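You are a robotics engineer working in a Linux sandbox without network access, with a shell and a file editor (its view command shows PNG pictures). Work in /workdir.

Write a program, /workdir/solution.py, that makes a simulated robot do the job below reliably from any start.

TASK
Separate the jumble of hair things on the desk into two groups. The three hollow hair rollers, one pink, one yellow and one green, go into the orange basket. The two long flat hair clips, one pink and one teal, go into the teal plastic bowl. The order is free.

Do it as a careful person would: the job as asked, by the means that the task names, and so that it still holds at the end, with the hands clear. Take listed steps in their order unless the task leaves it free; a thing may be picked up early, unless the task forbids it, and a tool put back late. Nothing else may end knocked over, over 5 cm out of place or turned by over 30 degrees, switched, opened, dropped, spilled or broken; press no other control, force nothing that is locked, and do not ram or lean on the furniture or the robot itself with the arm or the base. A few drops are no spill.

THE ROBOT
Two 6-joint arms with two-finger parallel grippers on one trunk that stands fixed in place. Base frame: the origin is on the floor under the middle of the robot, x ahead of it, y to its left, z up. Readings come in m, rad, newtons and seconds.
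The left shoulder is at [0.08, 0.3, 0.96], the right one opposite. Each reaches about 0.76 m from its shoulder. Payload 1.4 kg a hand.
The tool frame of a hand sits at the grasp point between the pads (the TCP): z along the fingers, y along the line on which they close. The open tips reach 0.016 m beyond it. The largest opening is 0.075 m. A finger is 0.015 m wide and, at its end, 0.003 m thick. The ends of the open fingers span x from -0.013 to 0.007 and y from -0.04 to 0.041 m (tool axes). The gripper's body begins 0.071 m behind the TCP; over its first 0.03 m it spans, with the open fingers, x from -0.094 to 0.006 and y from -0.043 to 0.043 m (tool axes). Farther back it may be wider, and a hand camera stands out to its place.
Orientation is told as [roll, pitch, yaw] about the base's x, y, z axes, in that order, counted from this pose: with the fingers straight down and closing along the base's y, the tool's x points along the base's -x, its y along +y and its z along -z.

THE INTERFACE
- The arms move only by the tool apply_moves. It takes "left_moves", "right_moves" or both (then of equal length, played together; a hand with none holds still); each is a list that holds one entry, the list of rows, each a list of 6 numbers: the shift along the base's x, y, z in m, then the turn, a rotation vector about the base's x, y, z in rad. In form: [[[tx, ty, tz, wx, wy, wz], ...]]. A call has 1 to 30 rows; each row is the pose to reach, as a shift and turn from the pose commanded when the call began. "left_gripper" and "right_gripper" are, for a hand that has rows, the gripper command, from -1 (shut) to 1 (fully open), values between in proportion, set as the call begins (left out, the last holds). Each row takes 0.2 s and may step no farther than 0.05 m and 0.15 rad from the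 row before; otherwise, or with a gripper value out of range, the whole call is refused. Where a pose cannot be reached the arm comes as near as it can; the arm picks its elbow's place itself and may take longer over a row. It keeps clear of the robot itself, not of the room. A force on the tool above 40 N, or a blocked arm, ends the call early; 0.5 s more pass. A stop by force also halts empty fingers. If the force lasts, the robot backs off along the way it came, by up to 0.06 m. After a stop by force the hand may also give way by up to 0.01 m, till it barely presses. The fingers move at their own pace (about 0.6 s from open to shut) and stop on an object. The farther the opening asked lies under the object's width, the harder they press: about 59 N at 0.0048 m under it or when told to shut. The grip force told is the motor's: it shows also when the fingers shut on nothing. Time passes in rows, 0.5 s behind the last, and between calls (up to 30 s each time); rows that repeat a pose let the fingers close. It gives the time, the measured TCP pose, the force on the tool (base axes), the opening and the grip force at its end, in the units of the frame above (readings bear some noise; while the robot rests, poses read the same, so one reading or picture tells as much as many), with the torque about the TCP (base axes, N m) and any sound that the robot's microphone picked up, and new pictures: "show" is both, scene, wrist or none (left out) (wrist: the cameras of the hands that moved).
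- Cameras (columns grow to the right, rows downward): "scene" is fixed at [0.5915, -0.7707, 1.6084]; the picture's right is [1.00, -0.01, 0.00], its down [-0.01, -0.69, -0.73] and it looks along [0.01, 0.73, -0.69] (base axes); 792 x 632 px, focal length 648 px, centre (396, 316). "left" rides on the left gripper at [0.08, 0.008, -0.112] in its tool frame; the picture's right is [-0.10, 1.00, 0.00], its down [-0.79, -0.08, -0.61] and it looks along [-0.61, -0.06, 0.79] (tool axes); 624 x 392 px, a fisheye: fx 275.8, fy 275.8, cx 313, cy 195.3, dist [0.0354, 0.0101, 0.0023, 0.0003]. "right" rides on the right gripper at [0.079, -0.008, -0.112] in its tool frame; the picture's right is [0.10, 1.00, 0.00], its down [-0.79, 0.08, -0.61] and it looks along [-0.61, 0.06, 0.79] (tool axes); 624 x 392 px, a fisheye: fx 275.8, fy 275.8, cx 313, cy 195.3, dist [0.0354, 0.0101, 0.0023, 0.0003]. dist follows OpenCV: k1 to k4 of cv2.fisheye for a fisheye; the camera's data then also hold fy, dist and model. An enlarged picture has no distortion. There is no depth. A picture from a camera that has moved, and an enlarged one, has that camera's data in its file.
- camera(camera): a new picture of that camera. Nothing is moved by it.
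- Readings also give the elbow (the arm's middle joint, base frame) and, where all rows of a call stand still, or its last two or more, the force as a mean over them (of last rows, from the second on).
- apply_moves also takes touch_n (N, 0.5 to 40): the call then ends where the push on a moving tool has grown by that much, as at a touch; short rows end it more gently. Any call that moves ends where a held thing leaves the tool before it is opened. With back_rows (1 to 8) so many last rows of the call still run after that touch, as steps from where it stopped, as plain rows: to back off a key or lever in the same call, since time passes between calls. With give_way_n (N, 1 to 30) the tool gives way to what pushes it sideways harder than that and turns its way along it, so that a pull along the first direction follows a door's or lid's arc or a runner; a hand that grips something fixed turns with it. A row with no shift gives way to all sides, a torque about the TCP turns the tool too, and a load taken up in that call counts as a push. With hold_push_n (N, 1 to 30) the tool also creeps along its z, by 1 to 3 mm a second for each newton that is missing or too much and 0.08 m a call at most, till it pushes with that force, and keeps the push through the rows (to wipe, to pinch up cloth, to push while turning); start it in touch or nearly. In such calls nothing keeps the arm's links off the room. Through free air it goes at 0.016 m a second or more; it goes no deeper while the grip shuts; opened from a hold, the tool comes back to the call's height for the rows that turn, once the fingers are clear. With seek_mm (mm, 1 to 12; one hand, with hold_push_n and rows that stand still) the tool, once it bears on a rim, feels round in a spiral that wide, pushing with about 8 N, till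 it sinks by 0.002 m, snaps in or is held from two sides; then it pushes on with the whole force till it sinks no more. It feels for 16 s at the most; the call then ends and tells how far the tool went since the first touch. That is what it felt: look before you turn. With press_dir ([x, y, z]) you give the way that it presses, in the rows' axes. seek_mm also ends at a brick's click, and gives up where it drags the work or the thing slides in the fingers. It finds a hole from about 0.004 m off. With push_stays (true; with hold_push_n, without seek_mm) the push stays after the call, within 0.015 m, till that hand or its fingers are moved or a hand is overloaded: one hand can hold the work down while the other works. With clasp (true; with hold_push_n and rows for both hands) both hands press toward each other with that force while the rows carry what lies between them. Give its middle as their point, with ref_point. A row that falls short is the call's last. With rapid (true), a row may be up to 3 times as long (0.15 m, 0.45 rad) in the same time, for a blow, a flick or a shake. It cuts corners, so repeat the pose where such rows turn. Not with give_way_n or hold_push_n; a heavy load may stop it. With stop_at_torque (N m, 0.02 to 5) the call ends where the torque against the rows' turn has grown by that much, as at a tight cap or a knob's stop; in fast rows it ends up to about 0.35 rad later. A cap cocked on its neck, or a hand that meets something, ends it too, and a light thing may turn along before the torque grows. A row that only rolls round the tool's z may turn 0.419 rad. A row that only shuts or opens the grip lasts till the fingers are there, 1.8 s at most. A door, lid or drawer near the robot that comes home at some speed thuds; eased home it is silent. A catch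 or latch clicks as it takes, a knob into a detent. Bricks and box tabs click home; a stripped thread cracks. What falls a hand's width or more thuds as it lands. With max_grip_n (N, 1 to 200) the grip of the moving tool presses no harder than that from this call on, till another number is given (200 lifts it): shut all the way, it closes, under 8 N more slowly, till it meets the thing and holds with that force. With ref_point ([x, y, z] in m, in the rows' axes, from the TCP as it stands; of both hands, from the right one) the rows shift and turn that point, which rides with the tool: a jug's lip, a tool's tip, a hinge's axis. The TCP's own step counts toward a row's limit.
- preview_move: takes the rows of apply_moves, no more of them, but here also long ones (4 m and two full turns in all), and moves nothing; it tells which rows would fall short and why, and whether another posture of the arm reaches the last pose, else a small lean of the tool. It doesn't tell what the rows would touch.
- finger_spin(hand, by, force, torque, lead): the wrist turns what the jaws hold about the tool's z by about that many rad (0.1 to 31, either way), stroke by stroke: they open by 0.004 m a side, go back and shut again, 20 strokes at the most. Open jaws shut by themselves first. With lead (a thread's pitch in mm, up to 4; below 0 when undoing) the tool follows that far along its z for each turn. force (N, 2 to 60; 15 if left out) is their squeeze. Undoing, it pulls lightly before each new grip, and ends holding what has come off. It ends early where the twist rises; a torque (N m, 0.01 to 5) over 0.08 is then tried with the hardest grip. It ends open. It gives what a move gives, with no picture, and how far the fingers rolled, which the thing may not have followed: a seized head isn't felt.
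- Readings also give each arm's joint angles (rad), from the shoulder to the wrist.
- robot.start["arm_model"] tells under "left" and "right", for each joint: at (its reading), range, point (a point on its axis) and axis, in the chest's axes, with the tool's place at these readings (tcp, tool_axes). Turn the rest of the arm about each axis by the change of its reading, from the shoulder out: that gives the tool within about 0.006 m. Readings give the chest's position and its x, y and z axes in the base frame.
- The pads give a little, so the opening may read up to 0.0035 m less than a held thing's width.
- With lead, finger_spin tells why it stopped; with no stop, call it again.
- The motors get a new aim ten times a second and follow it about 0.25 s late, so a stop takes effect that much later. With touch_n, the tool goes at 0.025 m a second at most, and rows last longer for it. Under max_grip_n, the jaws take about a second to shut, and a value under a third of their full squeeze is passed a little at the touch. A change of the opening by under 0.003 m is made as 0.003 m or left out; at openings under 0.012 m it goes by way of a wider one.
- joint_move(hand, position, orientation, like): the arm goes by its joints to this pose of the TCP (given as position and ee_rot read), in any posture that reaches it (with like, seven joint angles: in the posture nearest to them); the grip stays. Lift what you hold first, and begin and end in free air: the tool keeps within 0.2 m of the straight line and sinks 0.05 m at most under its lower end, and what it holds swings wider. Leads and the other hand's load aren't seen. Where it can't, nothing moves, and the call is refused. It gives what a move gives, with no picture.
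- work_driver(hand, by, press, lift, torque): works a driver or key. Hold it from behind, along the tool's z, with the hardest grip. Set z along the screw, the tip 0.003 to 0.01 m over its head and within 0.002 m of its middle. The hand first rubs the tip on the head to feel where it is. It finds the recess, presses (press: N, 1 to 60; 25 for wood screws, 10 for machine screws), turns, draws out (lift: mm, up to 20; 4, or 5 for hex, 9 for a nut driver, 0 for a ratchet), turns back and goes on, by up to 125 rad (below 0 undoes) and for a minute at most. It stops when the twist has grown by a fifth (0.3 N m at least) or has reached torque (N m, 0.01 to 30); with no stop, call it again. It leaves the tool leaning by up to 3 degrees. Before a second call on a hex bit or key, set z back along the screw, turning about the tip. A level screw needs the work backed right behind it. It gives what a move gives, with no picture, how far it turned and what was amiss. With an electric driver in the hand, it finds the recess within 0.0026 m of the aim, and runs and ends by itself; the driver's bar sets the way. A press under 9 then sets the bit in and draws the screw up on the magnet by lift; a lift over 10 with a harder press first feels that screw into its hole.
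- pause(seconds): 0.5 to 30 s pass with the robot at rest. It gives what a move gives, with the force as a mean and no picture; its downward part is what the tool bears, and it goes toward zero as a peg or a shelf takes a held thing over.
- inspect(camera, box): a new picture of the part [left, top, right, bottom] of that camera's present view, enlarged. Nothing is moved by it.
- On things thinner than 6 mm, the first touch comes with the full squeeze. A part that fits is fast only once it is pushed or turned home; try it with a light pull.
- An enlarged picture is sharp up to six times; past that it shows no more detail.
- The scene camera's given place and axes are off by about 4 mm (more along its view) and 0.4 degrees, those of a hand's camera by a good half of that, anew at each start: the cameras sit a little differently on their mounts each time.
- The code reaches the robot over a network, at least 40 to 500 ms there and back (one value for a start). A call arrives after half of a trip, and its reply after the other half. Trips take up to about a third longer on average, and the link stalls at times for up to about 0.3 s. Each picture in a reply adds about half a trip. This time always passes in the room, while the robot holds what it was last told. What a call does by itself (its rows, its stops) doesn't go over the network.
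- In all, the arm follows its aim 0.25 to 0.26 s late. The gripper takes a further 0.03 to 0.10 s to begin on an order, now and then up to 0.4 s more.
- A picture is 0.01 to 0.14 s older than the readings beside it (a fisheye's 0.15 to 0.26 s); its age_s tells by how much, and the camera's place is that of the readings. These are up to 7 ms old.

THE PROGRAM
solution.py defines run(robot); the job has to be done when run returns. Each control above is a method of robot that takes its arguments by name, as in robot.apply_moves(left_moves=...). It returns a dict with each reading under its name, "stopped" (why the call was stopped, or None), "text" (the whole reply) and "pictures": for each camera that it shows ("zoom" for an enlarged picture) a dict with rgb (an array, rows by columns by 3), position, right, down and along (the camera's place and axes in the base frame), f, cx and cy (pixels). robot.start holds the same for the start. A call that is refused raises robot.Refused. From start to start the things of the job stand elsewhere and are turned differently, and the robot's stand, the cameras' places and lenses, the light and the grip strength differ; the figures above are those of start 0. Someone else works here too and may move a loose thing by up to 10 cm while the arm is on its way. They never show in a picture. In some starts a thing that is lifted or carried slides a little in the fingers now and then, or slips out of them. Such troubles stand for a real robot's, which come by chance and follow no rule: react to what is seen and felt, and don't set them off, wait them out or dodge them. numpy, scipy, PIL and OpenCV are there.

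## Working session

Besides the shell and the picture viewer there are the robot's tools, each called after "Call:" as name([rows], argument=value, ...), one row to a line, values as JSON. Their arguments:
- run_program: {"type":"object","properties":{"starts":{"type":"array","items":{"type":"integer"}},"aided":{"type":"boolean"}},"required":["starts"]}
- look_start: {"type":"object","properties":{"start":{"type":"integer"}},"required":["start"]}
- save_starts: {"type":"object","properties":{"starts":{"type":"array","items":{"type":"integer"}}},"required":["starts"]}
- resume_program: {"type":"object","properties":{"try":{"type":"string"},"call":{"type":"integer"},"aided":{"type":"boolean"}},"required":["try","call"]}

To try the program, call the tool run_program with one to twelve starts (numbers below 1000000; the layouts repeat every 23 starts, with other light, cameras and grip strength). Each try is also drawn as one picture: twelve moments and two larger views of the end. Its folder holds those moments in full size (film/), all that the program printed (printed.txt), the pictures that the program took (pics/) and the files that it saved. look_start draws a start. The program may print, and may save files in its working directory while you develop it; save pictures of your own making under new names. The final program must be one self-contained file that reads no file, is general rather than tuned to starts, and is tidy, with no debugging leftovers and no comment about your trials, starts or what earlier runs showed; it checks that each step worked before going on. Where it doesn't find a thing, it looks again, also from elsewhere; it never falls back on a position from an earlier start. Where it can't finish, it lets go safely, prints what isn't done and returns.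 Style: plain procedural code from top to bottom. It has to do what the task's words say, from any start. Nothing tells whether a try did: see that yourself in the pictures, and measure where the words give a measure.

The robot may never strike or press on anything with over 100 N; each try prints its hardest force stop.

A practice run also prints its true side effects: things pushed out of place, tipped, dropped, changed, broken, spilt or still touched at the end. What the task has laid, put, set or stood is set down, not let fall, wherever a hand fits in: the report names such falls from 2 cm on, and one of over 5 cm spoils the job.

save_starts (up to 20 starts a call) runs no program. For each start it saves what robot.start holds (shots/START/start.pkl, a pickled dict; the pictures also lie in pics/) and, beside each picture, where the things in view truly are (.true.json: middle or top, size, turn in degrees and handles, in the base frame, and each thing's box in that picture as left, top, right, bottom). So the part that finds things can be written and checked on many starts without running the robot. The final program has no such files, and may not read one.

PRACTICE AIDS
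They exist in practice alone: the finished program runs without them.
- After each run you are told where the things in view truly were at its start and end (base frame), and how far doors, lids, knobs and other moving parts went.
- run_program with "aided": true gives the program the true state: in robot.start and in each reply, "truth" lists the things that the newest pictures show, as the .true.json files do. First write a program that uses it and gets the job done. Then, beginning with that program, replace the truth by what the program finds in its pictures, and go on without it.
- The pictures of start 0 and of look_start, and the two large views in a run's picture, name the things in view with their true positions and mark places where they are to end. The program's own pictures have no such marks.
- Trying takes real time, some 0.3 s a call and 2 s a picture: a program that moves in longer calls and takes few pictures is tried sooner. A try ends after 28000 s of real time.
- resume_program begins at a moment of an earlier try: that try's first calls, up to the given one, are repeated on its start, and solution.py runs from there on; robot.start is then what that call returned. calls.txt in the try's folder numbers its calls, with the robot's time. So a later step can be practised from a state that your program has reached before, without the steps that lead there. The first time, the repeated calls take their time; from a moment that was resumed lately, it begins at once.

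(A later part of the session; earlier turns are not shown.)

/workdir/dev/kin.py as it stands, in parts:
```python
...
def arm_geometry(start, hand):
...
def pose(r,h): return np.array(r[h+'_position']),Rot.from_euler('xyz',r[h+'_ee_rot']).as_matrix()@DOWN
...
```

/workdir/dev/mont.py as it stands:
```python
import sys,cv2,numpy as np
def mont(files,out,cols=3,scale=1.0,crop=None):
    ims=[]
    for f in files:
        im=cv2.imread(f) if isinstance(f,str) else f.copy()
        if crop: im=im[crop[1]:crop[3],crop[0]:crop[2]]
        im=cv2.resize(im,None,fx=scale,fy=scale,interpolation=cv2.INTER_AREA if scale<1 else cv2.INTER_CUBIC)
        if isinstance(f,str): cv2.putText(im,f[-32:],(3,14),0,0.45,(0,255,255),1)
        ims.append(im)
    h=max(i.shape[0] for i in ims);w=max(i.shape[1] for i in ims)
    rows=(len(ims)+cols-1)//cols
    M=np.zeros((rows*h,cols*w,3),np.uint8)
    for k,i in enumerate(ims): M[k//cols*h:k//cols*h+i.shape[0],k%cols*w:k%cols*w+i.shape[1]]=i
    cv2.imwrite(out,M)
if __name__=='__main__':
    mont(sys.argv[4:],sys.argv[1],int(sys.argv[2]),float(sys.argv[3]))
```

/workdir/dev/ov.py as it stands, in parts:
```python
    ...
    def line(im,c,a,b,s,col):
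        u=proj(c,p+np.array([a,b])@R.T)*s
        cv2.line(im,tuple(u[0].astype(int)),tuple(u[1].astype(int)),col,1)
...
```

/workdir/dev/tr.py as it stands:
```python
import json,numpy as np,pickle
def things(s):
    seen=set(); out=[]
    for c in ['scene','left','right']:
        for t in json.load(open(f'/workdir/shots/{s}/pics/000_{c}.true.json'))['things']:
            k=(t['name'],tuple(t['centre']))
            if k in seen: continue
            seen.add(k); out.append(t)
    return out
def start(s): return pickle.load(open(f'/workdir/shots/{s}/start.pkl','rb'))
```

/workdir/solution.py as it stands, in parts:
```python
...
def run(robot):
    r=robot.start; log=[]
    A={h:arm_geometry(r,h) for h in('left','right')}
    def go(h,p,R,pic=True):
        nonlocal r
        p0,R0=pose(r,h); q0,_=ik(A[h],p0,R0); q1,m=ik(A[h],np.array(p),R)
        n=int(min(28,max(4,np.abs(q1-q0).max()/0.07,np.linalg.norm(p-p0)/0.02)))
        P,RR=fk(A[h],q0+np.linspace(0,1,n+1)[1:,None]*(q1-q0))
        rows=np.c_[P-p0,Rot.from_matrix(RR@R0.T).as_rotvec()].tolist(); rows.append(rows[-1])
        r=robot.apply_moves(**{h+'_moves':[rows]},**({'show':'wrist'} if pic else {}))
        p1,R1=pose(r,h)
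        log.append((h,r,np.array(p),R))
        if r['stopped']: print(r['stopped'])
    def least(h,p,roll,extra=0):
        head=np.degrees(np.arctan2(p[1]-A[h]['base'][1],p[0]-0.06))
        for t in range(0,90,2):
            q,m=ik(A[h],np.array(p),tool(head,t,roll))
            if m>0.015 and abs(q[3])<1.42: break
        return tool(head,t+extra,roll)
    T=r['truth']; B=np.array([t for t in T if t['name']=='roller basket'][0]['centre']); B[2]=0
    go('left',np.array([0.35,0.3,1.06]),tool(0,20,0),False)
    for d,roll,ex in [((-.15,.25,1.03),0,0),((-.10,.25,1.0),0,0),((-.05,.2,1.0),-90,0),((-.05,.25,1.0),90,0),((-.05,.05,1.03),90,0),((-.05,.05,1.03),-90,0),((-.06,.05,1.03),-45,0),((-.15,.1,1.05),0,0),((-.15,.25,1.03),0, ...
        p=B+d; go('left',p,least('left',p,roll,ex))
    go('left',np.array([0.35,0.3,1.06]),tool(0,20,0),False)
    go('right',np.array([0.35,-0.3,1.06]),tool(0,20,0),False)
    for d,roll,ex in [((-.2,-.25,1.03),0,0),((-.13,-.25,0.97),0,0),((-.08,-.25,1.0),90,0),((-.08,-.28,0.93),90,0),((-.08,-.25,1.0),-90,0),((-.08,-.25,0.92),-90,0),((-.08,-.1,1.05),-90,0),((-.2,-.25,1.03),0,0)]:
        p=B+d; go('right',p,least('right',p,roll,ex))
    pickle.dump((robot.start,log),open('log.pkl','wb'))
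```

View /workdir/dev/m1.png

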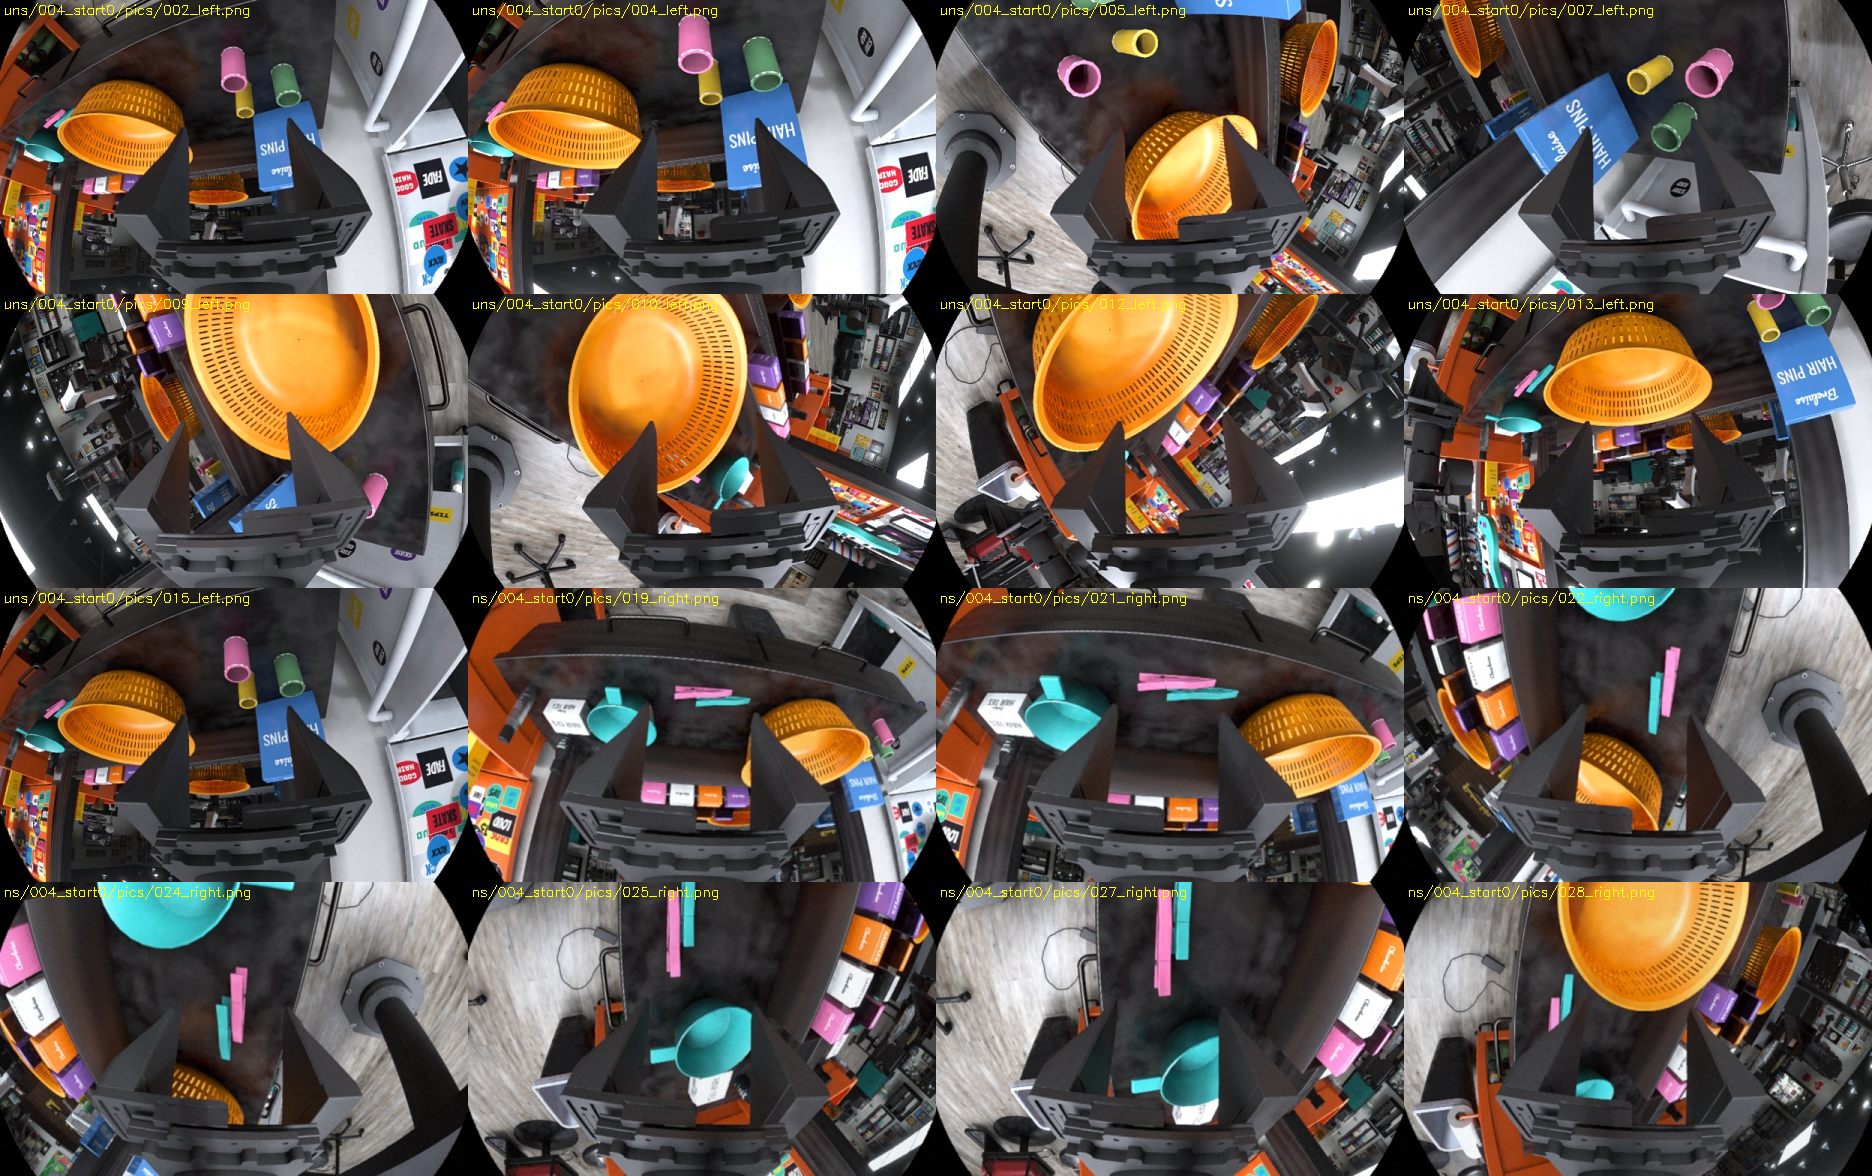

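```bash
cd /workdir; python3 - <<'E'
import sys; sys.path.insert(0,'dev')
from tr import *; import cv2,glob
np.set_printoptions(precision=0,suppress=True,linewidth=160)
H={}
for s in range(40):
    im=start(s)['pictures']['scene']['rgb']; hsv=cv2.cvtColor(im,cv2.COLOR_RGB2HSV_FULL)
    k=0
    for t in json.load(open(f'shots/{s}/pics/000_scene.true.json'))['things']:
        if 'box' not in t: continue
        n=t['name']
        if n=='hair roller': n={0.036:'pinkR',0.04:'greenR',0.03:'yellowR'}[t['size'][0]]
        elif n=='sectioning clip': n='clip'
        elif n not in('roller basket','tint bowl','hair pins box'): continue
        l,tp,r,b=t['box']; p=hsv[tp:b,l:r].reshape(-1,3); p=p[p[:,2]>45]
        H.setdefault(n,np.zeros((256,256)))
        np.add.at(H[n],(p[:,1],p[:,0]),1)
for c in('left','right'):
  H[c]=np.zeros((256,256))
  for f in glob.glob(f'runs/004*/pics/*_{c}.png'):
    p=cv2.cvtColor(cv2.imread(f),cv2.COLOR_BGR2HSV_FULL)[:170].reshape(-1,3); p=p[p[:,2]>45]; np.add.at(H[c],(p[:,1],p[:,0]),1)
from mont import mont
ims=[]
for n,h in H.items():
    im=cv2.applyColorMap((np.log1p(h)/np.log1p(h.max())*255).astype(np.uint8),cv2.COLORMAP_INFERNO); im=cv2.resize(im,(540,256))
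    for a in range(0,360,30): cv2.line(im,(int(a*1.5),0),(int(a*1.5),255),(90,90,90)); cv2.putText(im,str(a),(int(a*1.5),250),0,0.4,(255,255,255))
    for a in (64,128,192): cv2.line(im,(0,a),(540,a),(90,90,90))
    cv2.putText(im,n,(380,220),0,0.6,(255,255,255)); ims.append(im)
mont(ims,'dev/m1.png',3)
E
```

```text
(no output)
```

View /workdir/dev/m1.png

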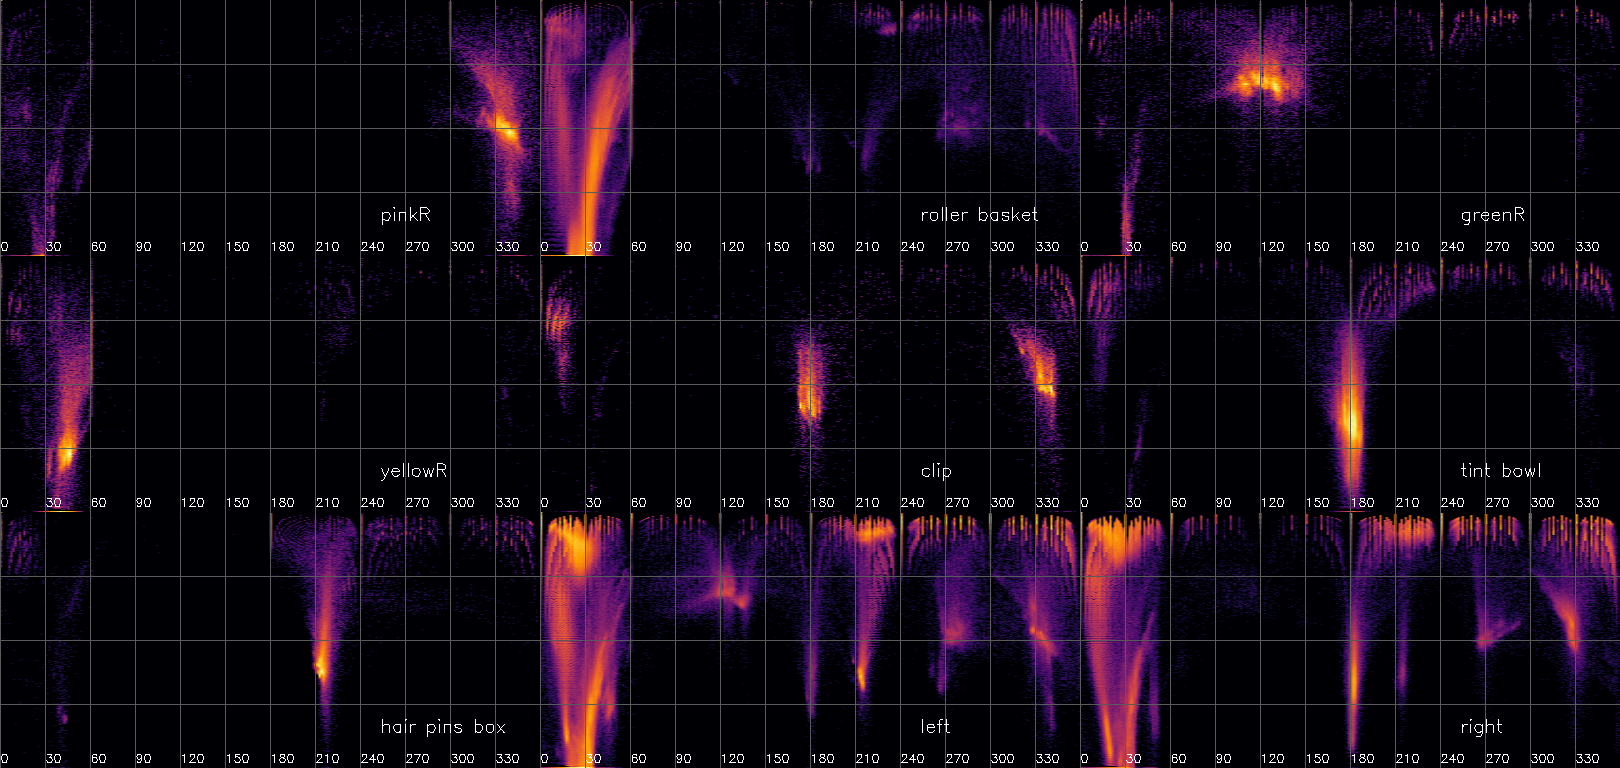

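```bash
cd /workdir; cat > dev/vis.py <<'E'
import numpy as np, cv2
from scipy.spatial.transform import Rotation as Rot
DESK=0.843
def project(c,P):
    d=(np.asarray(P)-c['position'])@np.array([c['right'],c['down'],c['along']]).T
    r=np.hypot(d[...,0],d[...,1])+1e-12
    if c.get('model')=='fisheye':
        t=np.arctan2(r,d[...,2]); k=c['dist']; t2=t*t
        s=t*(1+t2*(k[0]+t2*(k[1]+t2*(k[2]+t2*k[3]))))/r
    else: s=1/np.maximum(d[...,2],1e-3)
    return d[...,:2]*(c['f']*s)[...,None]+[c['cx'],c['cy']]
def lathe(prof,n=48):
    a=np.arange(n)*2*np.pi/n
    return np.concatenate([np.c_[r*np.cos(a),r*np.sin(a),np.full(n,z)] for r,z in prof])
def masks(rgb):
    hsv=cv2.cvtColor(cv2.GaussianBlur(rgb,(0,0),0.7).astype(np.float32)/255,cv2.COLOR_RGB2HSV)
    h,s,v=hsv[...,0],hsv[...,1],hsv[...,2]; c=s*v
    return dict(pink=(h>305)&(h<350)&(c>0.17)&(s>.2),green=(h>90)&(h<152)&(s>0.2)&(c>0.06),teal=(h>160)&(h<195)&(c>0.17)&(s>.3),
      yellow=(h>39)&(h<65)&(s>0.4)&(c>.17),orange=(h>20)&(h<62)&(c>0.3),blue=(h>203)&(h<225)&(s>.4)&(c>.17))
E
python3 - <<'E'
import sys; sys.path.insert(0,'dev')
from tr import *; from vis import *; from ov import cam
from scipy.optimize import least_squares
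np.set_printoptions(precision=1,suppress=True,linewidth=160)
D=np.c_[np.cos(np.arange(72)*np.pi/36),np.sin(np.arange(72)*np.pi/36)]
# basket and bowl outline from all the scene pictures
for name,col,p0 in (('roller basket','orange',[0.1315,0.135,0.103,0.115,0.100,0.088,0.07]),('tint bowl','teal',[0.0645,0.047,0.0995,0.012,0.052,0.047])):
  obs=[]
  for s in range(40):
    c=start(s)['pictures']['scene']
    t=[t for t in json.load(open(f'shots/{s}/pics/000_scene.true.json'))['things'] if t['name']==name][0]
    if 'box' not in t: continue
    l,tp,r,b=t['box']; m=np.zeros(c['rgb'].shape[:2],np.uint8); m[max(tp-4,0):b+4,l-4:r+4]=masks(c['rgb'])[col][max(tp-4,0):b+4,l-4:r+4]
    n,lab,st,_=cv2.connectedComponentsWithStats(cv2.morphologyEx(m,cv2.MORPH_OPEN,np.ones((3,3)))); k=1+st[1:,4].argmax()
    u=np.argwhere(lab==k)[:,::-1]+0.5
    obs.append((c,t,(u@D.T).max(0)))
  def model(p):
    if col=='orange':
        V=lathe([(0.1332,0.107),(0.1332,p[2]),(p[3],0.05),(p[4],0.025),(p[5],0.01),(p[6],0.0)],96); V[:,0]*=p[1]/0.1332; V[:,1]*=p[0]/0.1332; return V
    V=np.r_[lathe([(p[0],0.059),(p[1],0)],96),[[p[2],y*p[3],z] for y in(-1,1) for z in p[4:6]]]; return V-[0.0175,0,0]
  def res(x):
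    V=model(x[:len(p0)]); out=[]
    for i,(c,t,h) in enumerate(obs):
        P=Rot.from_euler('z',t['yaw'],degrees=True).apply(V)+[*t['centre'][:2],DESK]
        out.append(((project(c,P)+x[len(p0)+2*i:len(p0)+2*i+2])@D.T).max(0)-h)
    return np.r_[np.concatenate(out),(x[:len(p0)]-p0)*100]
  f=least_squares(res,np.r_[p0,np.zeros(2*len(obs))],loss='cauchy',x_scale=np.r_[np.full(len(p0),1e-3),np.ones(2*len(obs))],max_nfev=25)
  print(name,f.x[:len(p0)]*1000,np.median(np.abs(f.fun)))
  e=f.x[len(p0):].reshape(-1,2); print(np.array([np.linalg.norm(e[i])/c['f']*np.linalg.norm(c['position']-t['centre'])*1000 for i,(c,t,h) in enumerate(obs)]))
E
```

```text
roller basket [135.4 135.2 104.  116.8 108.9  88.   70. ] 0.4628734852821026
[11.5  3.8 10.1  3.4  1.1  2.1  3.8  3.8  8.   5.5 10.3 18.9  5.5  6.2  2.5  8.2  9.1  2.4  8.8  5.3  9.2 13.   3.6  4.9  5.3 15.   4.9  1.6  5.3  4.6  8.1
  3.7  8.2  3.3  7.4  9.9  3.4 10.3  9.8  4.7]
tint bowl [66.5 13.1 97.6  9.9 56.5 51.7] 0.39183474850679545
[ 8.4  4.5 13.   8.   1.2  3.6  4.5  4.5  5.3  2.7  9.1 18.5  5.8  9.4  3.9  9.7  9.6  3.1  4.7  3.5  9.2 16.2  2.9  4.   4.7 19.   7.3  1.4  5.1  5.9  7.9
  6.5  8.4 10.3  6.1 12.2  2.1  6.8 10.7  2.9]
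```

```bash
cd /workdir; cat >> dev/vis.py <<'E'
def rays(c,u):
    x=(np.asarray(u,float)-[c['cx'],c['cy']])/c['f']; r=np.linalg.norm(x,axis=-1)+1e-12
    if c.get('model')=='fisheye':
        t=r.copy(); k=c['dist']
        for _ in range(8): t2=t*t; t=r/(1+t2*(k[0]+t2*(k[1]+t2*(k[2]+t2*k[3]))))
    else: t=np.arctan(r)
    return np.concatenate([x*(np.sin(t)/r)[...,None],np.cos(t)[...,None]],-1)@np.array([c['right'],c['down'],c['along']])
def outline_planes(eye,V):
    d=V-eye; d/=np.linalg.norm(d,axis=1)[:,None]
    m=d.mean(0); m/=np.linalg.norm(m)
    a=np.cross(m,[0.3,0.9,0.1]); a/=np.linalg.norm(a); b=np.cross(m,a)
    u=np.c_[d@a,d@b]/np.maximum(d@m,0.02)[:,None]
    h=d[cv2.convexHull(u.astype(np.float32),returnPoints=False)[:,0]]
    n=np.cross(np.roll(h,-1,0),h); return n/(np.linalg.norm(n,axis=1)[:,None]+1e-12)
FINGER=[(0.016,-0.006,0.006,0.003),(-0.013,-0.026,0.008,0.007),(-0.045,-0.07,0.009,0.025),(-0.062,-0.09,0.009,0.027)]
def hand_mask(c,p,R,gap):
    m=np.zeros(c['rgb'].shape[:2],np.uint8)
    parts=[[[x,s*(gap/2+y),z] for z,x0,x1,t in FINGER[i:i+2] for x in (x0,x1) for y in (0,t)] for s in(-1,1) for i in range(3)]
    parts+=[[[x,y,z] for x in(-.09,.009) for y in(y0,y0+0.024) for z in(-.055,-0.14)] for y0 in(-.048,-.024,0,.024)]
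    for P in parts: cv2.fillConvexPoly(m,cv2.convexHull(project(c,p+np.array(P)@R.T).astype(np.int32)),1)
    return m
BASKET=lathe([(0.1335,0.107),(0.1335,0.103),(0.116,0.05),(0.107,0.025),(0.095,0.008),(0.08,0.0)])
BOWL=np.r_[lathe([(0.0645,0.059),(0.047,0)]),[[0.0995,y*0.012,z] for y in(-1,1) for z in (0.05,0.055)]]
CLIP=np.array([[x,y,z] for x,z in[(-.05,0),(.05,0),(.05,0.02),(-.05,0.008)] for y in(-.0065,.0065)])
def truth_models(T):
    out=[]; clips=sorted([t for t in T if t['name']=='sectioning clip'],key=lambda t:t['centre'][1])
    for t in T:
        n=t['name']
        if n=='hair roller': col={0.036:'pink',0.04:'green',0.03:'yellow'}[t['size'][0]]; V=lathe([(t['size'][0]/2,0),(t['size'][0]/2,0.063)],24)
        elif n=='roller basket': col='orange'; V=BASKET
        elif n=='tint bowl': col='teal'; V=BOWL-[0.0175,0,0]
        elif n=='sectioning clip' and len(clips)==2: col='pink' if t is clips[0] else 'teal'; V=CLIP
        elif n=='hair pins box': col='blue'; V=np.array([[x,y,z] for x in(-.065,.065) for y in(-.015,.015) for z in(0,.17)])
        else: continue
        out.append((n,col,Rot.from_euler('z',t['yaw'],degrees=True).apply(V)+[*t['centre'][:2],DESK]))
    return out
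E
cat > dev/fitcam.py <<'E'
import sys; sys.path.insert(0,'dev')
from tr import *; from vis import *; from kin import *; from mont import mont
from scipy.optimize import least_squares
np.set_printoptions(precision=1,suppress=True,linewidth=160)
ims=[]
for run in sys.argv[1:]:
  s,log=pickle.load(open(run+'/log.pkl','rb')); T0=things(int(run.split('start')[1])%23)
  print(run)
  for h,r,_,_ in log:
    if h not in r['pictures']: continue
    c=r['pictures'][h]; p,R=pose(r,h); A=arm_geometry(s,h)
    T=[([u for u in r['truth'] if u['name']==t['name']]+[t])[0] if t['name'] in('roller basket','tint bowl') else t for t in T0]
    M=truth_models(T); hm=cv2.dilate(hand_mask(c,p,R,r[h+'_finger_gap']),np.ones((13,13))); hm[:3]=hm[-3:]=1; hm[:,:3]=hm[:,-3:]=1
    ms=masks(c['rgb']); obs=[]
    for n,col,V in M:
        cs=[k[:,0] for k in cv2.findContours(cv2.morphologyEx(ms[col].astype(np.uint8),cv2.MORPH_CLOSE,np.ones((5,5))),cv2.RETR_EXTERNAL,cv2.CHAIN_APPROX_NONE)[0] if len(k)>20]
        if not cs: continue
        u=np.concatenate(cs); u=u[hm[u[:,1],u[:,0]]==0][::2]; d=rays(c,u+0.5)
        d=d[np.abs((d@outline_planes(c['position'],V).T).max(1))<0.12]
        if len(d): obs.append((V,d))
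    def res(x,sc):
        Q=Rot.from_rotvec(x[3:]).as_matrix(); eye=p+x[:3]+Q@(c['position']-p)
        e=np.concatenate([(d@Q.T@outline_planes(eye,V).T).max(1)*276 for V,d in obs])/sc
        return np.r_[e/np.sqrt(1+e*e),x[:3]/0.01,x[3:]/0.1]
    x=np.zeros(6)
    for sc in(16,6,2): x=least_squares(res,x,args=(sc,),x_scale=0.01).x
    q,_=ik(A,p,R)
    print(h[0],'q',np.degrees(q).round(),'dp',x[:3]*1000,'rot',np.degrees(x[3:]),'tool',np.degrees(R.T@x[3:]),'in %.2f'%np.mean(np.abs(res(x,2))<0.7))
    Q=Rot.from_rotvec(x[3:]).as_matrix(); c2=dict(c,position=p+x[:3]+Q@(c['position']-p),**{k:Q@c[k] for k in('right','down','along')})
    im=cv2.resize(c['rgb'][:,:,::-1],None,fx=1.5,fy=1.5)
    for n,col,V in M:
        for u in project(c2,V): cv2.circle(im,tuple((u*1.5).astype(int)),1,(255,255,255),-1)
    cv2.drawContours(im,[(k*1.5).astype(int) for k in cv2.findContours(hand_mask(c,p,R,r[h+'_finger_gap']),0,1)[0]],-1,(0,0,255))
    ims.append(im)
mont([ims[i] for i in(1,5,10,12)],'dev/m1.png',2)
E
python3 dev/fitcam.py runs/004_start{0,1,2}
```

```text
runs/004_start0
l q [-7. 37. 43. 77. -0.  0.] dp [-4.8  0.8  6.4] rot [-0.3 -1.9 -1.4] tool [ 0.6 -1.9  1.3] in 0.70
l q [-7. 42. 45. 62. -0.  0.] dp [-7.1  0.5  7.5] rot [-0.2 -2.  -1.4] tool [ 0.7 -2.   1.3] in 0.75
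l q [-16.  45.  45.  58.   3. -86.] dp [-2.1  3.4 10.1] rot [-0.9 -2.2 -1.9] tool [-2.4 -1.4  1.4] in 0.86
l q [-1. 45. 46. 59. -2. 85.] dp [-4.1 -6.1  9.7] rot [ 0.3 -2.  -1.7] tool [2.  0.4 1.7] in 0.80
l q [-19.  45.  46.  43.  -4.  87.] dp [-5.6 -4.9  6.9] rot [ 0.3 -2.6 -0.8] tool [ 2.3 -0.4  1.5] in 0.76
l q [-30.  48.  40.  47.   4. -86.] dp [-2.7 -0.4  5.8] rot [-0.5 -2.5 -1.5] tool [-2.5 -0.7  1.4] in 0.75
l q [-29.  46.  43.  42.   3. -43.] dp [-5.5 -8.9  3.2] rot [ 0.3 -3.4 -1.6] tool [-2.1 -2.1  2.3] in 0.62
l q [-25.  36.  45.  62.   1.   0.] dp [-4.3 -6.7  6.1] rot [-0.3 -2.1 -1.1] tool [ 0.2 -2.1  1.3] in 0.58
l q [-7. 37. 44. 76. -0.  0.] dp [-4.9 -1.2  5.4] rot [-0.3 -2.  -1.7] tool [ 0.8 -2.1  1.5] in 0.72
r q [ 5. 30. 53. 80.  0. -0.] dp [-0.  -1.7 -5.9] rot [ 1.4 -0.2 -0.1] tool [-1.3 -0.3  0.5] in 0.70
r q [ 5. 44. 45. 71.  0. -0.] dp [ 0.3 -0.1 -4.1] rot [1.3 0.3 0.3] tool [-1.3  0.2  0.2] in 0.59
r q [ 9. 44. 45. 67. -2. 85.] dp [ 6.5 -4.2 -0.4] rot [1.  2.9 0. ] tool [-2.8 -1.1  0.5] in 0.89
r q [ 7. 50. 46. 68. -2. 85.] dp [ 2.7 -1.8  1.5] rot [0.9 2.7 0.1] tool [-2.7 -0.9  0.2] in 0.71
r q [ -2.  43.  48.  66.   2. -84.] dp [ 25.9 -15.2 -13.5] rot [ 7.6 10.3  0.7] tool [9.7 8.  2.7] in 0.64
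r q [ -1.  49.  49.  65.   2. -85.] dp [10.6  4.1 -6.8] rot [5.7 7.5 0.6] tool [7.1 6.  1.3] in 0.72
r q [ 14.  42.  43.  60.   3. -86.] dp [ 2.6  0.9 -3.8] rot [-0.1  0.7 -0.2] tool [0.7 0.  0.2] in 0.86
r q [ 5. 35. 45. 85.  2.  0.] dp [-0.3  1.3 -6.9] rot [ 1.5 -0.3  0.2] tool [-1.4 -0.5  0.2] in 0.68
runs/004_start1
l q [-8. 25. 60. 78. -0.  0.] dp [ 1.6  4.1 -2. ] rot [-0.3  3.7  1.8] tool [ 0.3  3.6 -2. ] in 0.70
l q [-8. 40. 45. 79. -0.  0.] dp [-0.5  2.2 -2.5] rot [-0.3  3.6  1.5] tool [ 0.4  3.6 -1.7] in 0.73
l q [-18.  42.  46.  74.   2. -84.] dp [ 3.2  8.7 -6. ] rot [-1.3  4.7  1.6] tool [ 4.3 -1.6 -2.2] in 0.86
l q [-1. 42. 46. 76. -2. 84.] dp [ 1.7  5.5 -6.7] rot [-2.4  4.9  1.8] tool [-4.5  2.4 -2.6] in 0.88
l q [-22.  42.  43.  63.  -3.  86.] dp [  5.8   7.7 -11.3] rot [1.  4.2 2. ] tool [-4.2 -0.2 -2.3] in 0.83
l q [-33.  44.  39.  65.   3. -85.] dp [ 14.8  38.3 -13.7] rot [1.5 3.1 1.2] tool [ 3.4  0.5 -1.1] in 0.72
l q [-32.  42.  44.  57.   3. -43.] dp [  5.9   7.2 -11.2] rot [1.  3.5 0.5] tool [ 2.8  2.3 -0.8] in 0.75
l q [-28.  35.  43.  79.   1.   0.] dp [ 3.4  6.4 -8.1] rot [1.  2.9 1.2] tool [-0.1  3.1 -1.2] in 0.56
l q [-8. 27. 58. 79. -0. -0.] dp [ 1.4  3.  -6.7] rot [-0.4  2.8  1.2] tool [ 0.4  2.7 -1.4] in 0.66
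r q [ 6. 17. 72. 79. -0. -0.] dp [-7.6  1.8  2.9] rot [ 1.6  0.  -0.8] tool [-1.4 -0.1  1.1] in 0.66
r q [ 6. 38. 56. 79. -0. -0.] dp [-6.6  2.7  1.8] rot [ 1.7  0.  -0.5] tool [-1.6 -0.1  0.7] in 0.60
r q [10. 38. 52. 79. -1. 84.] dp [-0.7 -5.8  0.2] rot [ 2.2  1.4 -0.6] tool [-1.3 -2.2  1. ] in 0.86
r q [ 7. 46. 50. 81. -1. 84.] dp [-2.  -1.8  0.1] rot [ 2.4  0.8 -0.4] tool [-0.8 -2.3  0.5] in 0.89
r q [ -1.  37.  54.  77.   1. -84.] dp [7.6 0.3 2.3] rot [ 3.2  2.9 -0.5] tool [2.6 3.3 1.2] in 0.81
r q [ -1.  45.  53.  79.   0. -85.] dp [ 5.4 -0.8  3.7] rot [ 4.5  2.8 -1.2] tool [2.4 4.6 1.5] in 0.88
r q [ 16.  38.  45.  75.   2. -85.] dp [0.1 1.4 3.7] rot [ 1.7  0.8 -0.2] tool [0.2 1.6 0.9] in 0.74
r q [ 7. 19. 69. 81.  1. -0.] dp [-5.9  4.   3.8] rot [ 1.6  0.5 -0.6] tool [-1.5  0.3  0.9] in 0.68
runs/004_start2
l q [-9. 23. 64. 78. -0.  0.] dp [-2.2  2.  -3.8] rot [1.8 3.7 2. ] tool [-1.7  4.  -1.6] in 0.72
l q [-9. 36. 51. 79.  0.  0.] dp [-2.9 -0.1 -4.1] rot [1.8 3.7 1.7] tool [-1.5  4.  -1.3] in 0.77
l q [-19.  41.  46.  79.   2. -84.] dp [-0.1  6.6 -6.2] rot [2.7 3.7 1.3] tool [ 4.3  2.1 -0.8] in 0.70
l q [-2. 39. 50. 77. -1. 84.] dp [-2.3 -1.8 -9.9] rot [1.1 3.7 0.9] tool [-3.8 -0.7 -0.7] in 0.67
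l q [-23.  39.  47.  63.  -3.  86.] dp [  8.3   5.8 -13.7] rot [ 3.   4.4 -1. ] tool [-5.3 -0.   1.1] in 0.70
l q [-35.  40.  45.  65.   3. -85.] dp [  4.1   7.6 -13.9] rot [3.  3.4 1.5] tool [ 4.5  1.6 -0.8] in 0.75
l q [-34.  40.  47.  59.   3. -42.] dp [  2.8   5.1 -16.9] rot [2.7 2.6 0.9] tool [ 1.6  3.5 -0.1] in 0.67
l q [-30.  31.  48.  78.   1.   0.] dp [-0.   1.9 -6.8] rot [3.5 3.4 2. ] tool [-2.   4.7 -1.2] in 0.65
l q [-10.  25.  62.  79.  -0.  -0.] dp [-2.4  0.1 -4.1] rot [1.9 3.6 1.5] tool [-1.6  3.9 -1.2] in 0.74
r q [ 6. 14. 76. 80. -0. -0.] dp [-5.7 -1.1  3.4] rot [-1.2 -4.3  4.8] tool [ 0.6 -4.1 -5.1] in 0.69
r q [ 5. 35. 61. 79. -0.  0.] dp [-4.9  0.8  2.9] rot [-0.8 -4.1  5.3] tool [ 0.7 -4.  -5.4] in 0.62
r q [10. 35. 57. 79. -1. 84.] dp [8.2 1.1 6.7] rot [ 0.5 -1.6  4.5] tool [ 1.6 -1.2 -4.4] in 0.78
r q [ 6. 41. 58. 80. -0. 85.] dp [4.6 4.  5.1] rot [ 0.5 -3.7  5.7] tool [ 3.8 -0.6 -5.6] in 0.78
r q [ -1.  33.  61.  77.   1. -84.] dp [-7.8 10.1  5.7] rot [-2.4 -3.5  4.9] tool [-3.2 -1.8 -5.3] in 0.76
r q [ -1.  41.  60.  77.   0. -84.] dp [ 9.8  9.9 -5.3] rot [4.5 7.9 4.9] tool [ 7.6  5.2 -4.7] in 0.63
r q [ 16.  37.  45.  80.   2. -85.] dp [-7.4  9.3  6.3] rot [-1.9 -3.7  4.6] tool [-2.8 -1.6 -5.3] in 0.84
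r q [ 6. 16. 72. 82.  1.  0.] dp [-7.1  0.5  1.8] rot [-1.2 -4.8  5.1] tool [ 0.8 -4.6 -5.4] in 0.69
```

View /workdir/dev/m1.png

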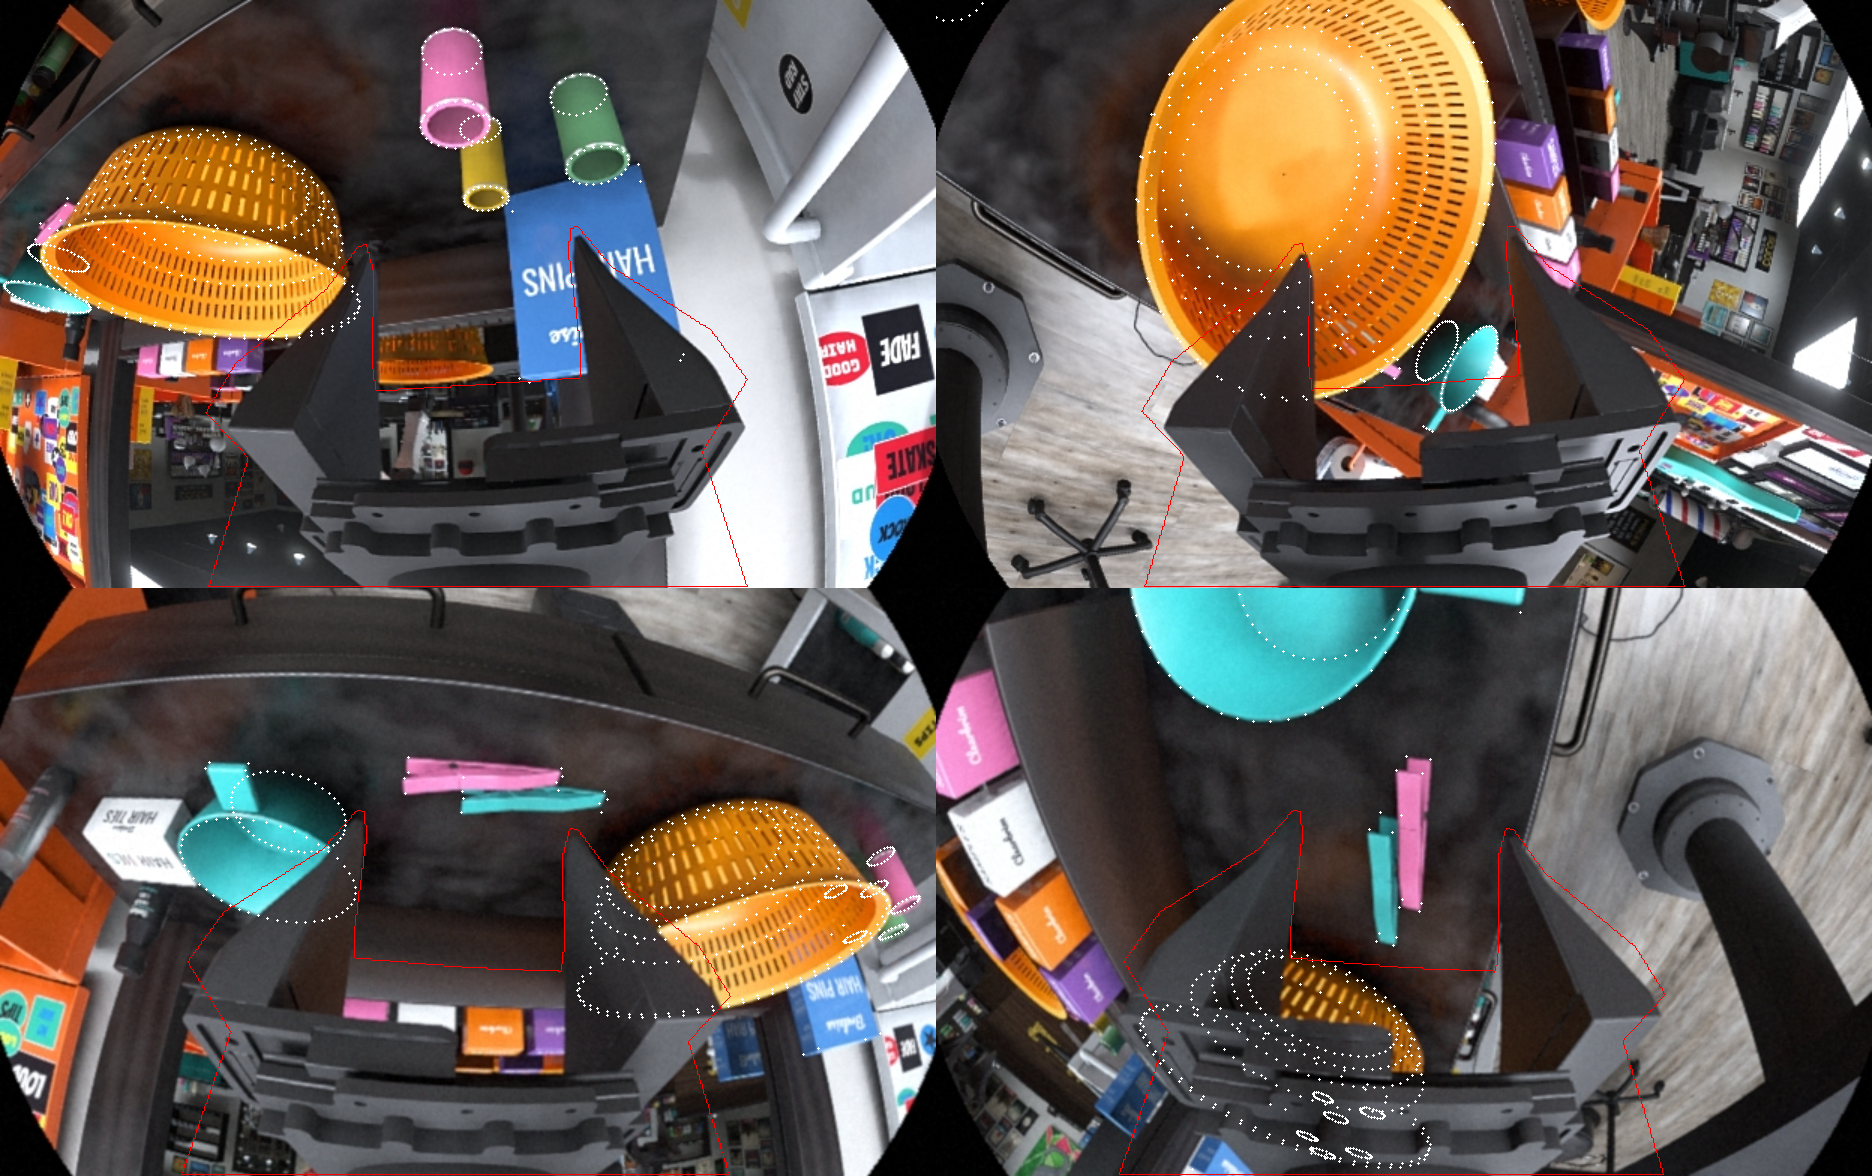

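```bash
cd /workdir; cat > dev/fitj.py <<'E'
import sys; sys.path.insert(0,'dev')
from tr import *; from vis import *; from kin import *; import vis
from scipy.optimize import least_squares
np.set_printoptions(precision=1,suppress=True,linewidth=160)
vis.CLIP=np.array([[x,y,z] for x,z in[(-.05,0),(.05,0),(.05,0.0205),(-.025,0.014),(-.05,0.009)] for y in(-.0065,.0065)])
for run in sys.argv[1:]:
 s,log=pickle.load(open(run+'/log.pkl','rb')); T0=things(int(run.split('start')[1])%23)
 for H in('left','right'):
  A=arm_geometry(s,H); pics=[]
  for i,(h,r,_,_) in enumerate(log):
    if h not in r['pictures'] or h!=H or ('004_start1' in run and i==6): continue
    c=r['pictures'][h]; p,R=pose(r,h)
    T=[([u for u in r['truth'] if u['name']==t['name']]+[t])[0] if t['name'] in('roller basket','tint bowl') else t for t in T0]
    M=truth_models(T); hm=cv2.dilate(hand_mask(c,p,R,r[h+'_finger_gap']),np.ones((13,13))); hm[:3]=hm[-3:]=1; hm[:,:3]=hm[:,-3:]=1
    ms=masks(c['rgb']); obs=[]
    for n,col,V in M:
        cs=[k[:,0] for k in cv2.findContours(cv2.morphologyEx(ms[col].astype(np.uint8),cv2.MORPH_CLOSE,np.ones((5,5))),cv2.RETR_EXTERNAL,cv2.CHAIN_APPROX_NONE)[0] if len(k)>20]
        if not cs: continue
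        u=np.concatenate(cs); u=u[hm[u[:,1],u[:,0]]==0][::3]; d=rays(c,u+0.5)
        d=d[np.abs((d@outline_planes(c['position'],V).T).max(1))<0.12]
        if len(d): obs.append((V,d@R))
    q=ik(A,p,R)[0]
    pics.append((q,(c['position']-p)@R,obs))
  def one(pic,x,sc,y=np.zeros(6)):
        q,e0,obs=pic
        p,R=fk(A,q+x[:6]); R=Rot.from_rotvec(y[3:]).as_matrix()@R; eye=p+y[:3]+x[12:15]+R@(e0+x[6:9]); R=R@Rot.from_rotvec(x[9:12]).as_matrix()
        e=np.concatenate([(d@R.T@outline_planes(eye,V).T).max(1)*276 for V,d in obs])/sc
        return e/np.sqrt(1+e*e)
  for sb in(1e-5,0.02):
    def res(x,sc): return np.r_[np.concatenate([one(pic,x,sc) for pic in pics])*0.3,x[:6]/0.05,x[6:9]/0.0025,x[9:12]/0.004,x[12:]/sb]
    x=np.zeros(15)
    for sc in(16,6,2): f=least_squares(res,x,args=(sc,),x_scale=0.01,max_nfev=12); x=f.x
    Y=[]
    for pic in pics: Y.append(least_squares(lambda y:np.r_[one(pic,x,2,y)*0.3,y[:3]/0.005,y[3:]/0.015],np.zeros(6),x_scale=0.01).x)
    Y=np.array(Y)*np.r_[[1000]*3,[57.3]*3]
    print(run[-6:],H[0],'cost %.0f'%f.cost,'dq',np.degrees(x[:6]),'cam',x[6:9]*1000,np.degrees(x[9:12]),'base',x[12:]*1000,'resid rms',np.sqrt((Y**2).mean(0)))
E
OMP_NUM_THREADS=1 python3 dev/fitj.py runs/004_start{0,1,2}
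python3 - <<'E'
import sys; sys.path.insert(0,'dev')
from tr import *; from kin import *
np.set_printoptions(precision=0,suppress=True,linewidth=160)
for st in(0,1,2):
  s,log=pickle.load(open(f'runs/004_start{st}/log.pkl','rb'))
  for H in('left','right'):
    A=arm_geometry(s,H); cp,cR=pose(s,H); last=s; E=[];D=[]
    for h,r,p,R in log:
        if h==H:
            p0,R0=pose(last,h); cp=cp+p-p0; cR=R@R0.T@cR
            qc=ik(A,cp,cR)[0]; qm=ik(A,*pose(r,h))[0]; q0=ik(A,p0,R0)[0]
            E.append((qc-qm)*1000); D.append((qm-q0)*1000)
        last=r
    E=np.array(E);D=np.array(D)
    print(st,H,*['J%d %s %s'%(j+1,E[D[:,j]>8,j].round().astype(int),E[D[:,j]<-8,j].round().astype(int)) for j in range(6)])
E
```

```text
start0 l cost 66 dq [ 0.  -1.1  0.8 -1.  -0.8 -1.4] cam [ 3.4  0.5 -1.7] [ 0.1 -0.1  0. ] base [-0.  0. -0.] resid rms [1.4 1.8 1.  0.1 0.2 0.1]
start0 l cost 62 dq [ 0.2  1.2 -1.1 -2.  -0.9 -1.6] cam [ 4.  -0.6 -1.2] [ 0.1 -0.   0. ] base [-11.5   0.7   7.8] resid rms [1.  1.2 1.1 0.1 0.1 0.1]
start0 r cost 46 dq [-0.5  0.9 -1.3  0.8  1.2  0.1] cam [0.9 0.1 0.3] [-0.  0. -0.] base [0. 0. 0.] resid rms [0.7 1.2 1.2 0.2 0.1 0.1]
start0 r cost 45 dq [-0.7  0.7  0.1  0.5  1.4  0.3] cam [ 0.8  0.1 -0.2] [-0.  0. -0.] base [4.4 2.  5.2] resid rms [0.4 1.1 1.1 0.1 0.1 0.1]
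start1 l cost 52 dq [ 1.   2.4 -2.1  2.1 -0.8  0.5] cam [-0.5  0.1 -0.3] [-0.  0. -0.] base [ 0. -0.  0.] resid rms [1.4 2.  1.8 0.3 0.2 0.2]
start1 l cost 42 dq [ 1.   0.9  1.1  2.1 -0.9  0.8] cam [-0.1  0.6 -0.3] [-0.1 -0.1 -0. ] base [11.2 -3.6  8.8] resid rms [0.5 0.9 0.9 0.1 0.1 0.2]
start1 r cost 36 dq [-0.7  0.3 -0.8  0.7  1.9  0. ] cam [ 1.9  1.8 -0.4] [-0.   0.1 -0. ] base [ 0. -0. -0.] resid rms [1.2 1.1 0.6 0.1 0.1 0.1]
start1 r cost 35 dq [-0.4 -0.6  0.7  0.4  2.  -0.4] cam [1.5 1.6 0.2] [-0.  0. -0.] base [ 4.3 -2.4  0.8] resid rms [1.2 1.2 0.7 0.1 0.1 0.1]
start2 l cost 63 dq [ 0.3  3.5 -3.4  3.4  1.1  0.7] cam [ 1.2 -0.5 -0.9] [-0.   0.1  0. ] base [ 0. -0.  0.] resid rms [1.2 2.5 2.  0.3 0.1 0.3]
start2 l cost 52 dq [-0.2  1.4  0.9  2.7  1.3  1.3] cam [ 2.  -0.2 -1.7] [ 0.  -0.2 -0. ] base [13.9 -2.6  8.9] resid rms [0.9 1.5 0.8 0.1 0.3 0.2]
start2 r cost 57 dq [ 0.7 -2.9  3.4 -3.2 -0.1  4.6] cam [ 2.4 -1.2  0.7] [ 0.1 -0.2 -0. ] base [-0.  0.  0.] resid rms [0.7 1.1 1.9 0.2 0.2 0.2]
start2 r cost 50 dq [-0.1  0.1 -0.7 -2.1 -0.2  5.4] cam [ 2.8 -1.   0.1] [ 0.1 -0.1 -0. ] base [-11.2   5.9   3. ] resid rms [0.7 1.3 0.8 0.2 0.1 0.2]
0 left J1 [2 2 4 6 2] [-6 -4 -3 -5] J2 [10 16  6 -2 10] [ -7  -9 -10 -10] J3 [-27 -10   5 -10   9] [ -8   2   7 -30] J4 [  7 -22   8  -7  23  17] [ 13  -4 -15 -11   8] J5 [3 8] [-8 -5 -8 -8] J6 [10  3  7  5] [-3 -5  1]
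0 right J1 [4 3 0] [-9 -4 -2] J2 [ 9 10 -6  8] [-13 -19 -21 -17] J3 [21 11 15] [ -3 -12  -8   9] J4 [10 12 -3] [ -3  -9 -10  -9 -14] J5 [2 5] [-3 -5] J6 [5 4] [-7 -8 -1]
1 left J1 [1 3 5 1 3] [-1 -5 -1 -2 -3] J2 [12 20 -2  4] [-14 -17 -26 -17 -17] J3 [ 9  4 12 14] [ -5  -9 -22   1   3   8] J4 [ 3  1 14  4 -7 -4] [ -3  -8  -3 -13] J5 [1 6] [ 1  1 -1 -4  1] J6 [3 8 1 6 3] [-7 -7]
1 right J1 [4 3 2] [-3 -1 -9] J2 [ 6 16 10  9] [ -7 -18 -21  -9] J3 [4 0] [ -8  -1 -21 -11   4   3   7] J4 [ 5  3 -6 -2  9] [-3 -8] J5 [4 1 9] [-3 -3] J6 [ 3 10] [-9 -8  0]
2 left J1 [2 2 3 5 4] [-5 -2 -2 -4] J2 [ 7 11 12 -4] [-10 -15 -26 -11 -20  -8] J3 [13 21 -7  2  1] [ -4 -10  -7  -6   5   3] J4 [ 0 11  9  0 15  8] [ -8  -1 -15  -2] J5 [3 5] [-3 -6 -4 -2] J6 [ 9 -1  4  4] [-4 -1]
2 right J1 [4 1 0] [-2 -5 -4] J2 [11  8 12 22] [ -7 -11 -11 -15] J3 [-5 -4 16] [-14 -10  -8  -2 -13  -4] J4 [10  7  4  6 -2 -1] [-3  0] J5 [ 1 -2  3] [-6] J6 [6 4 7] [-6 -6]
```

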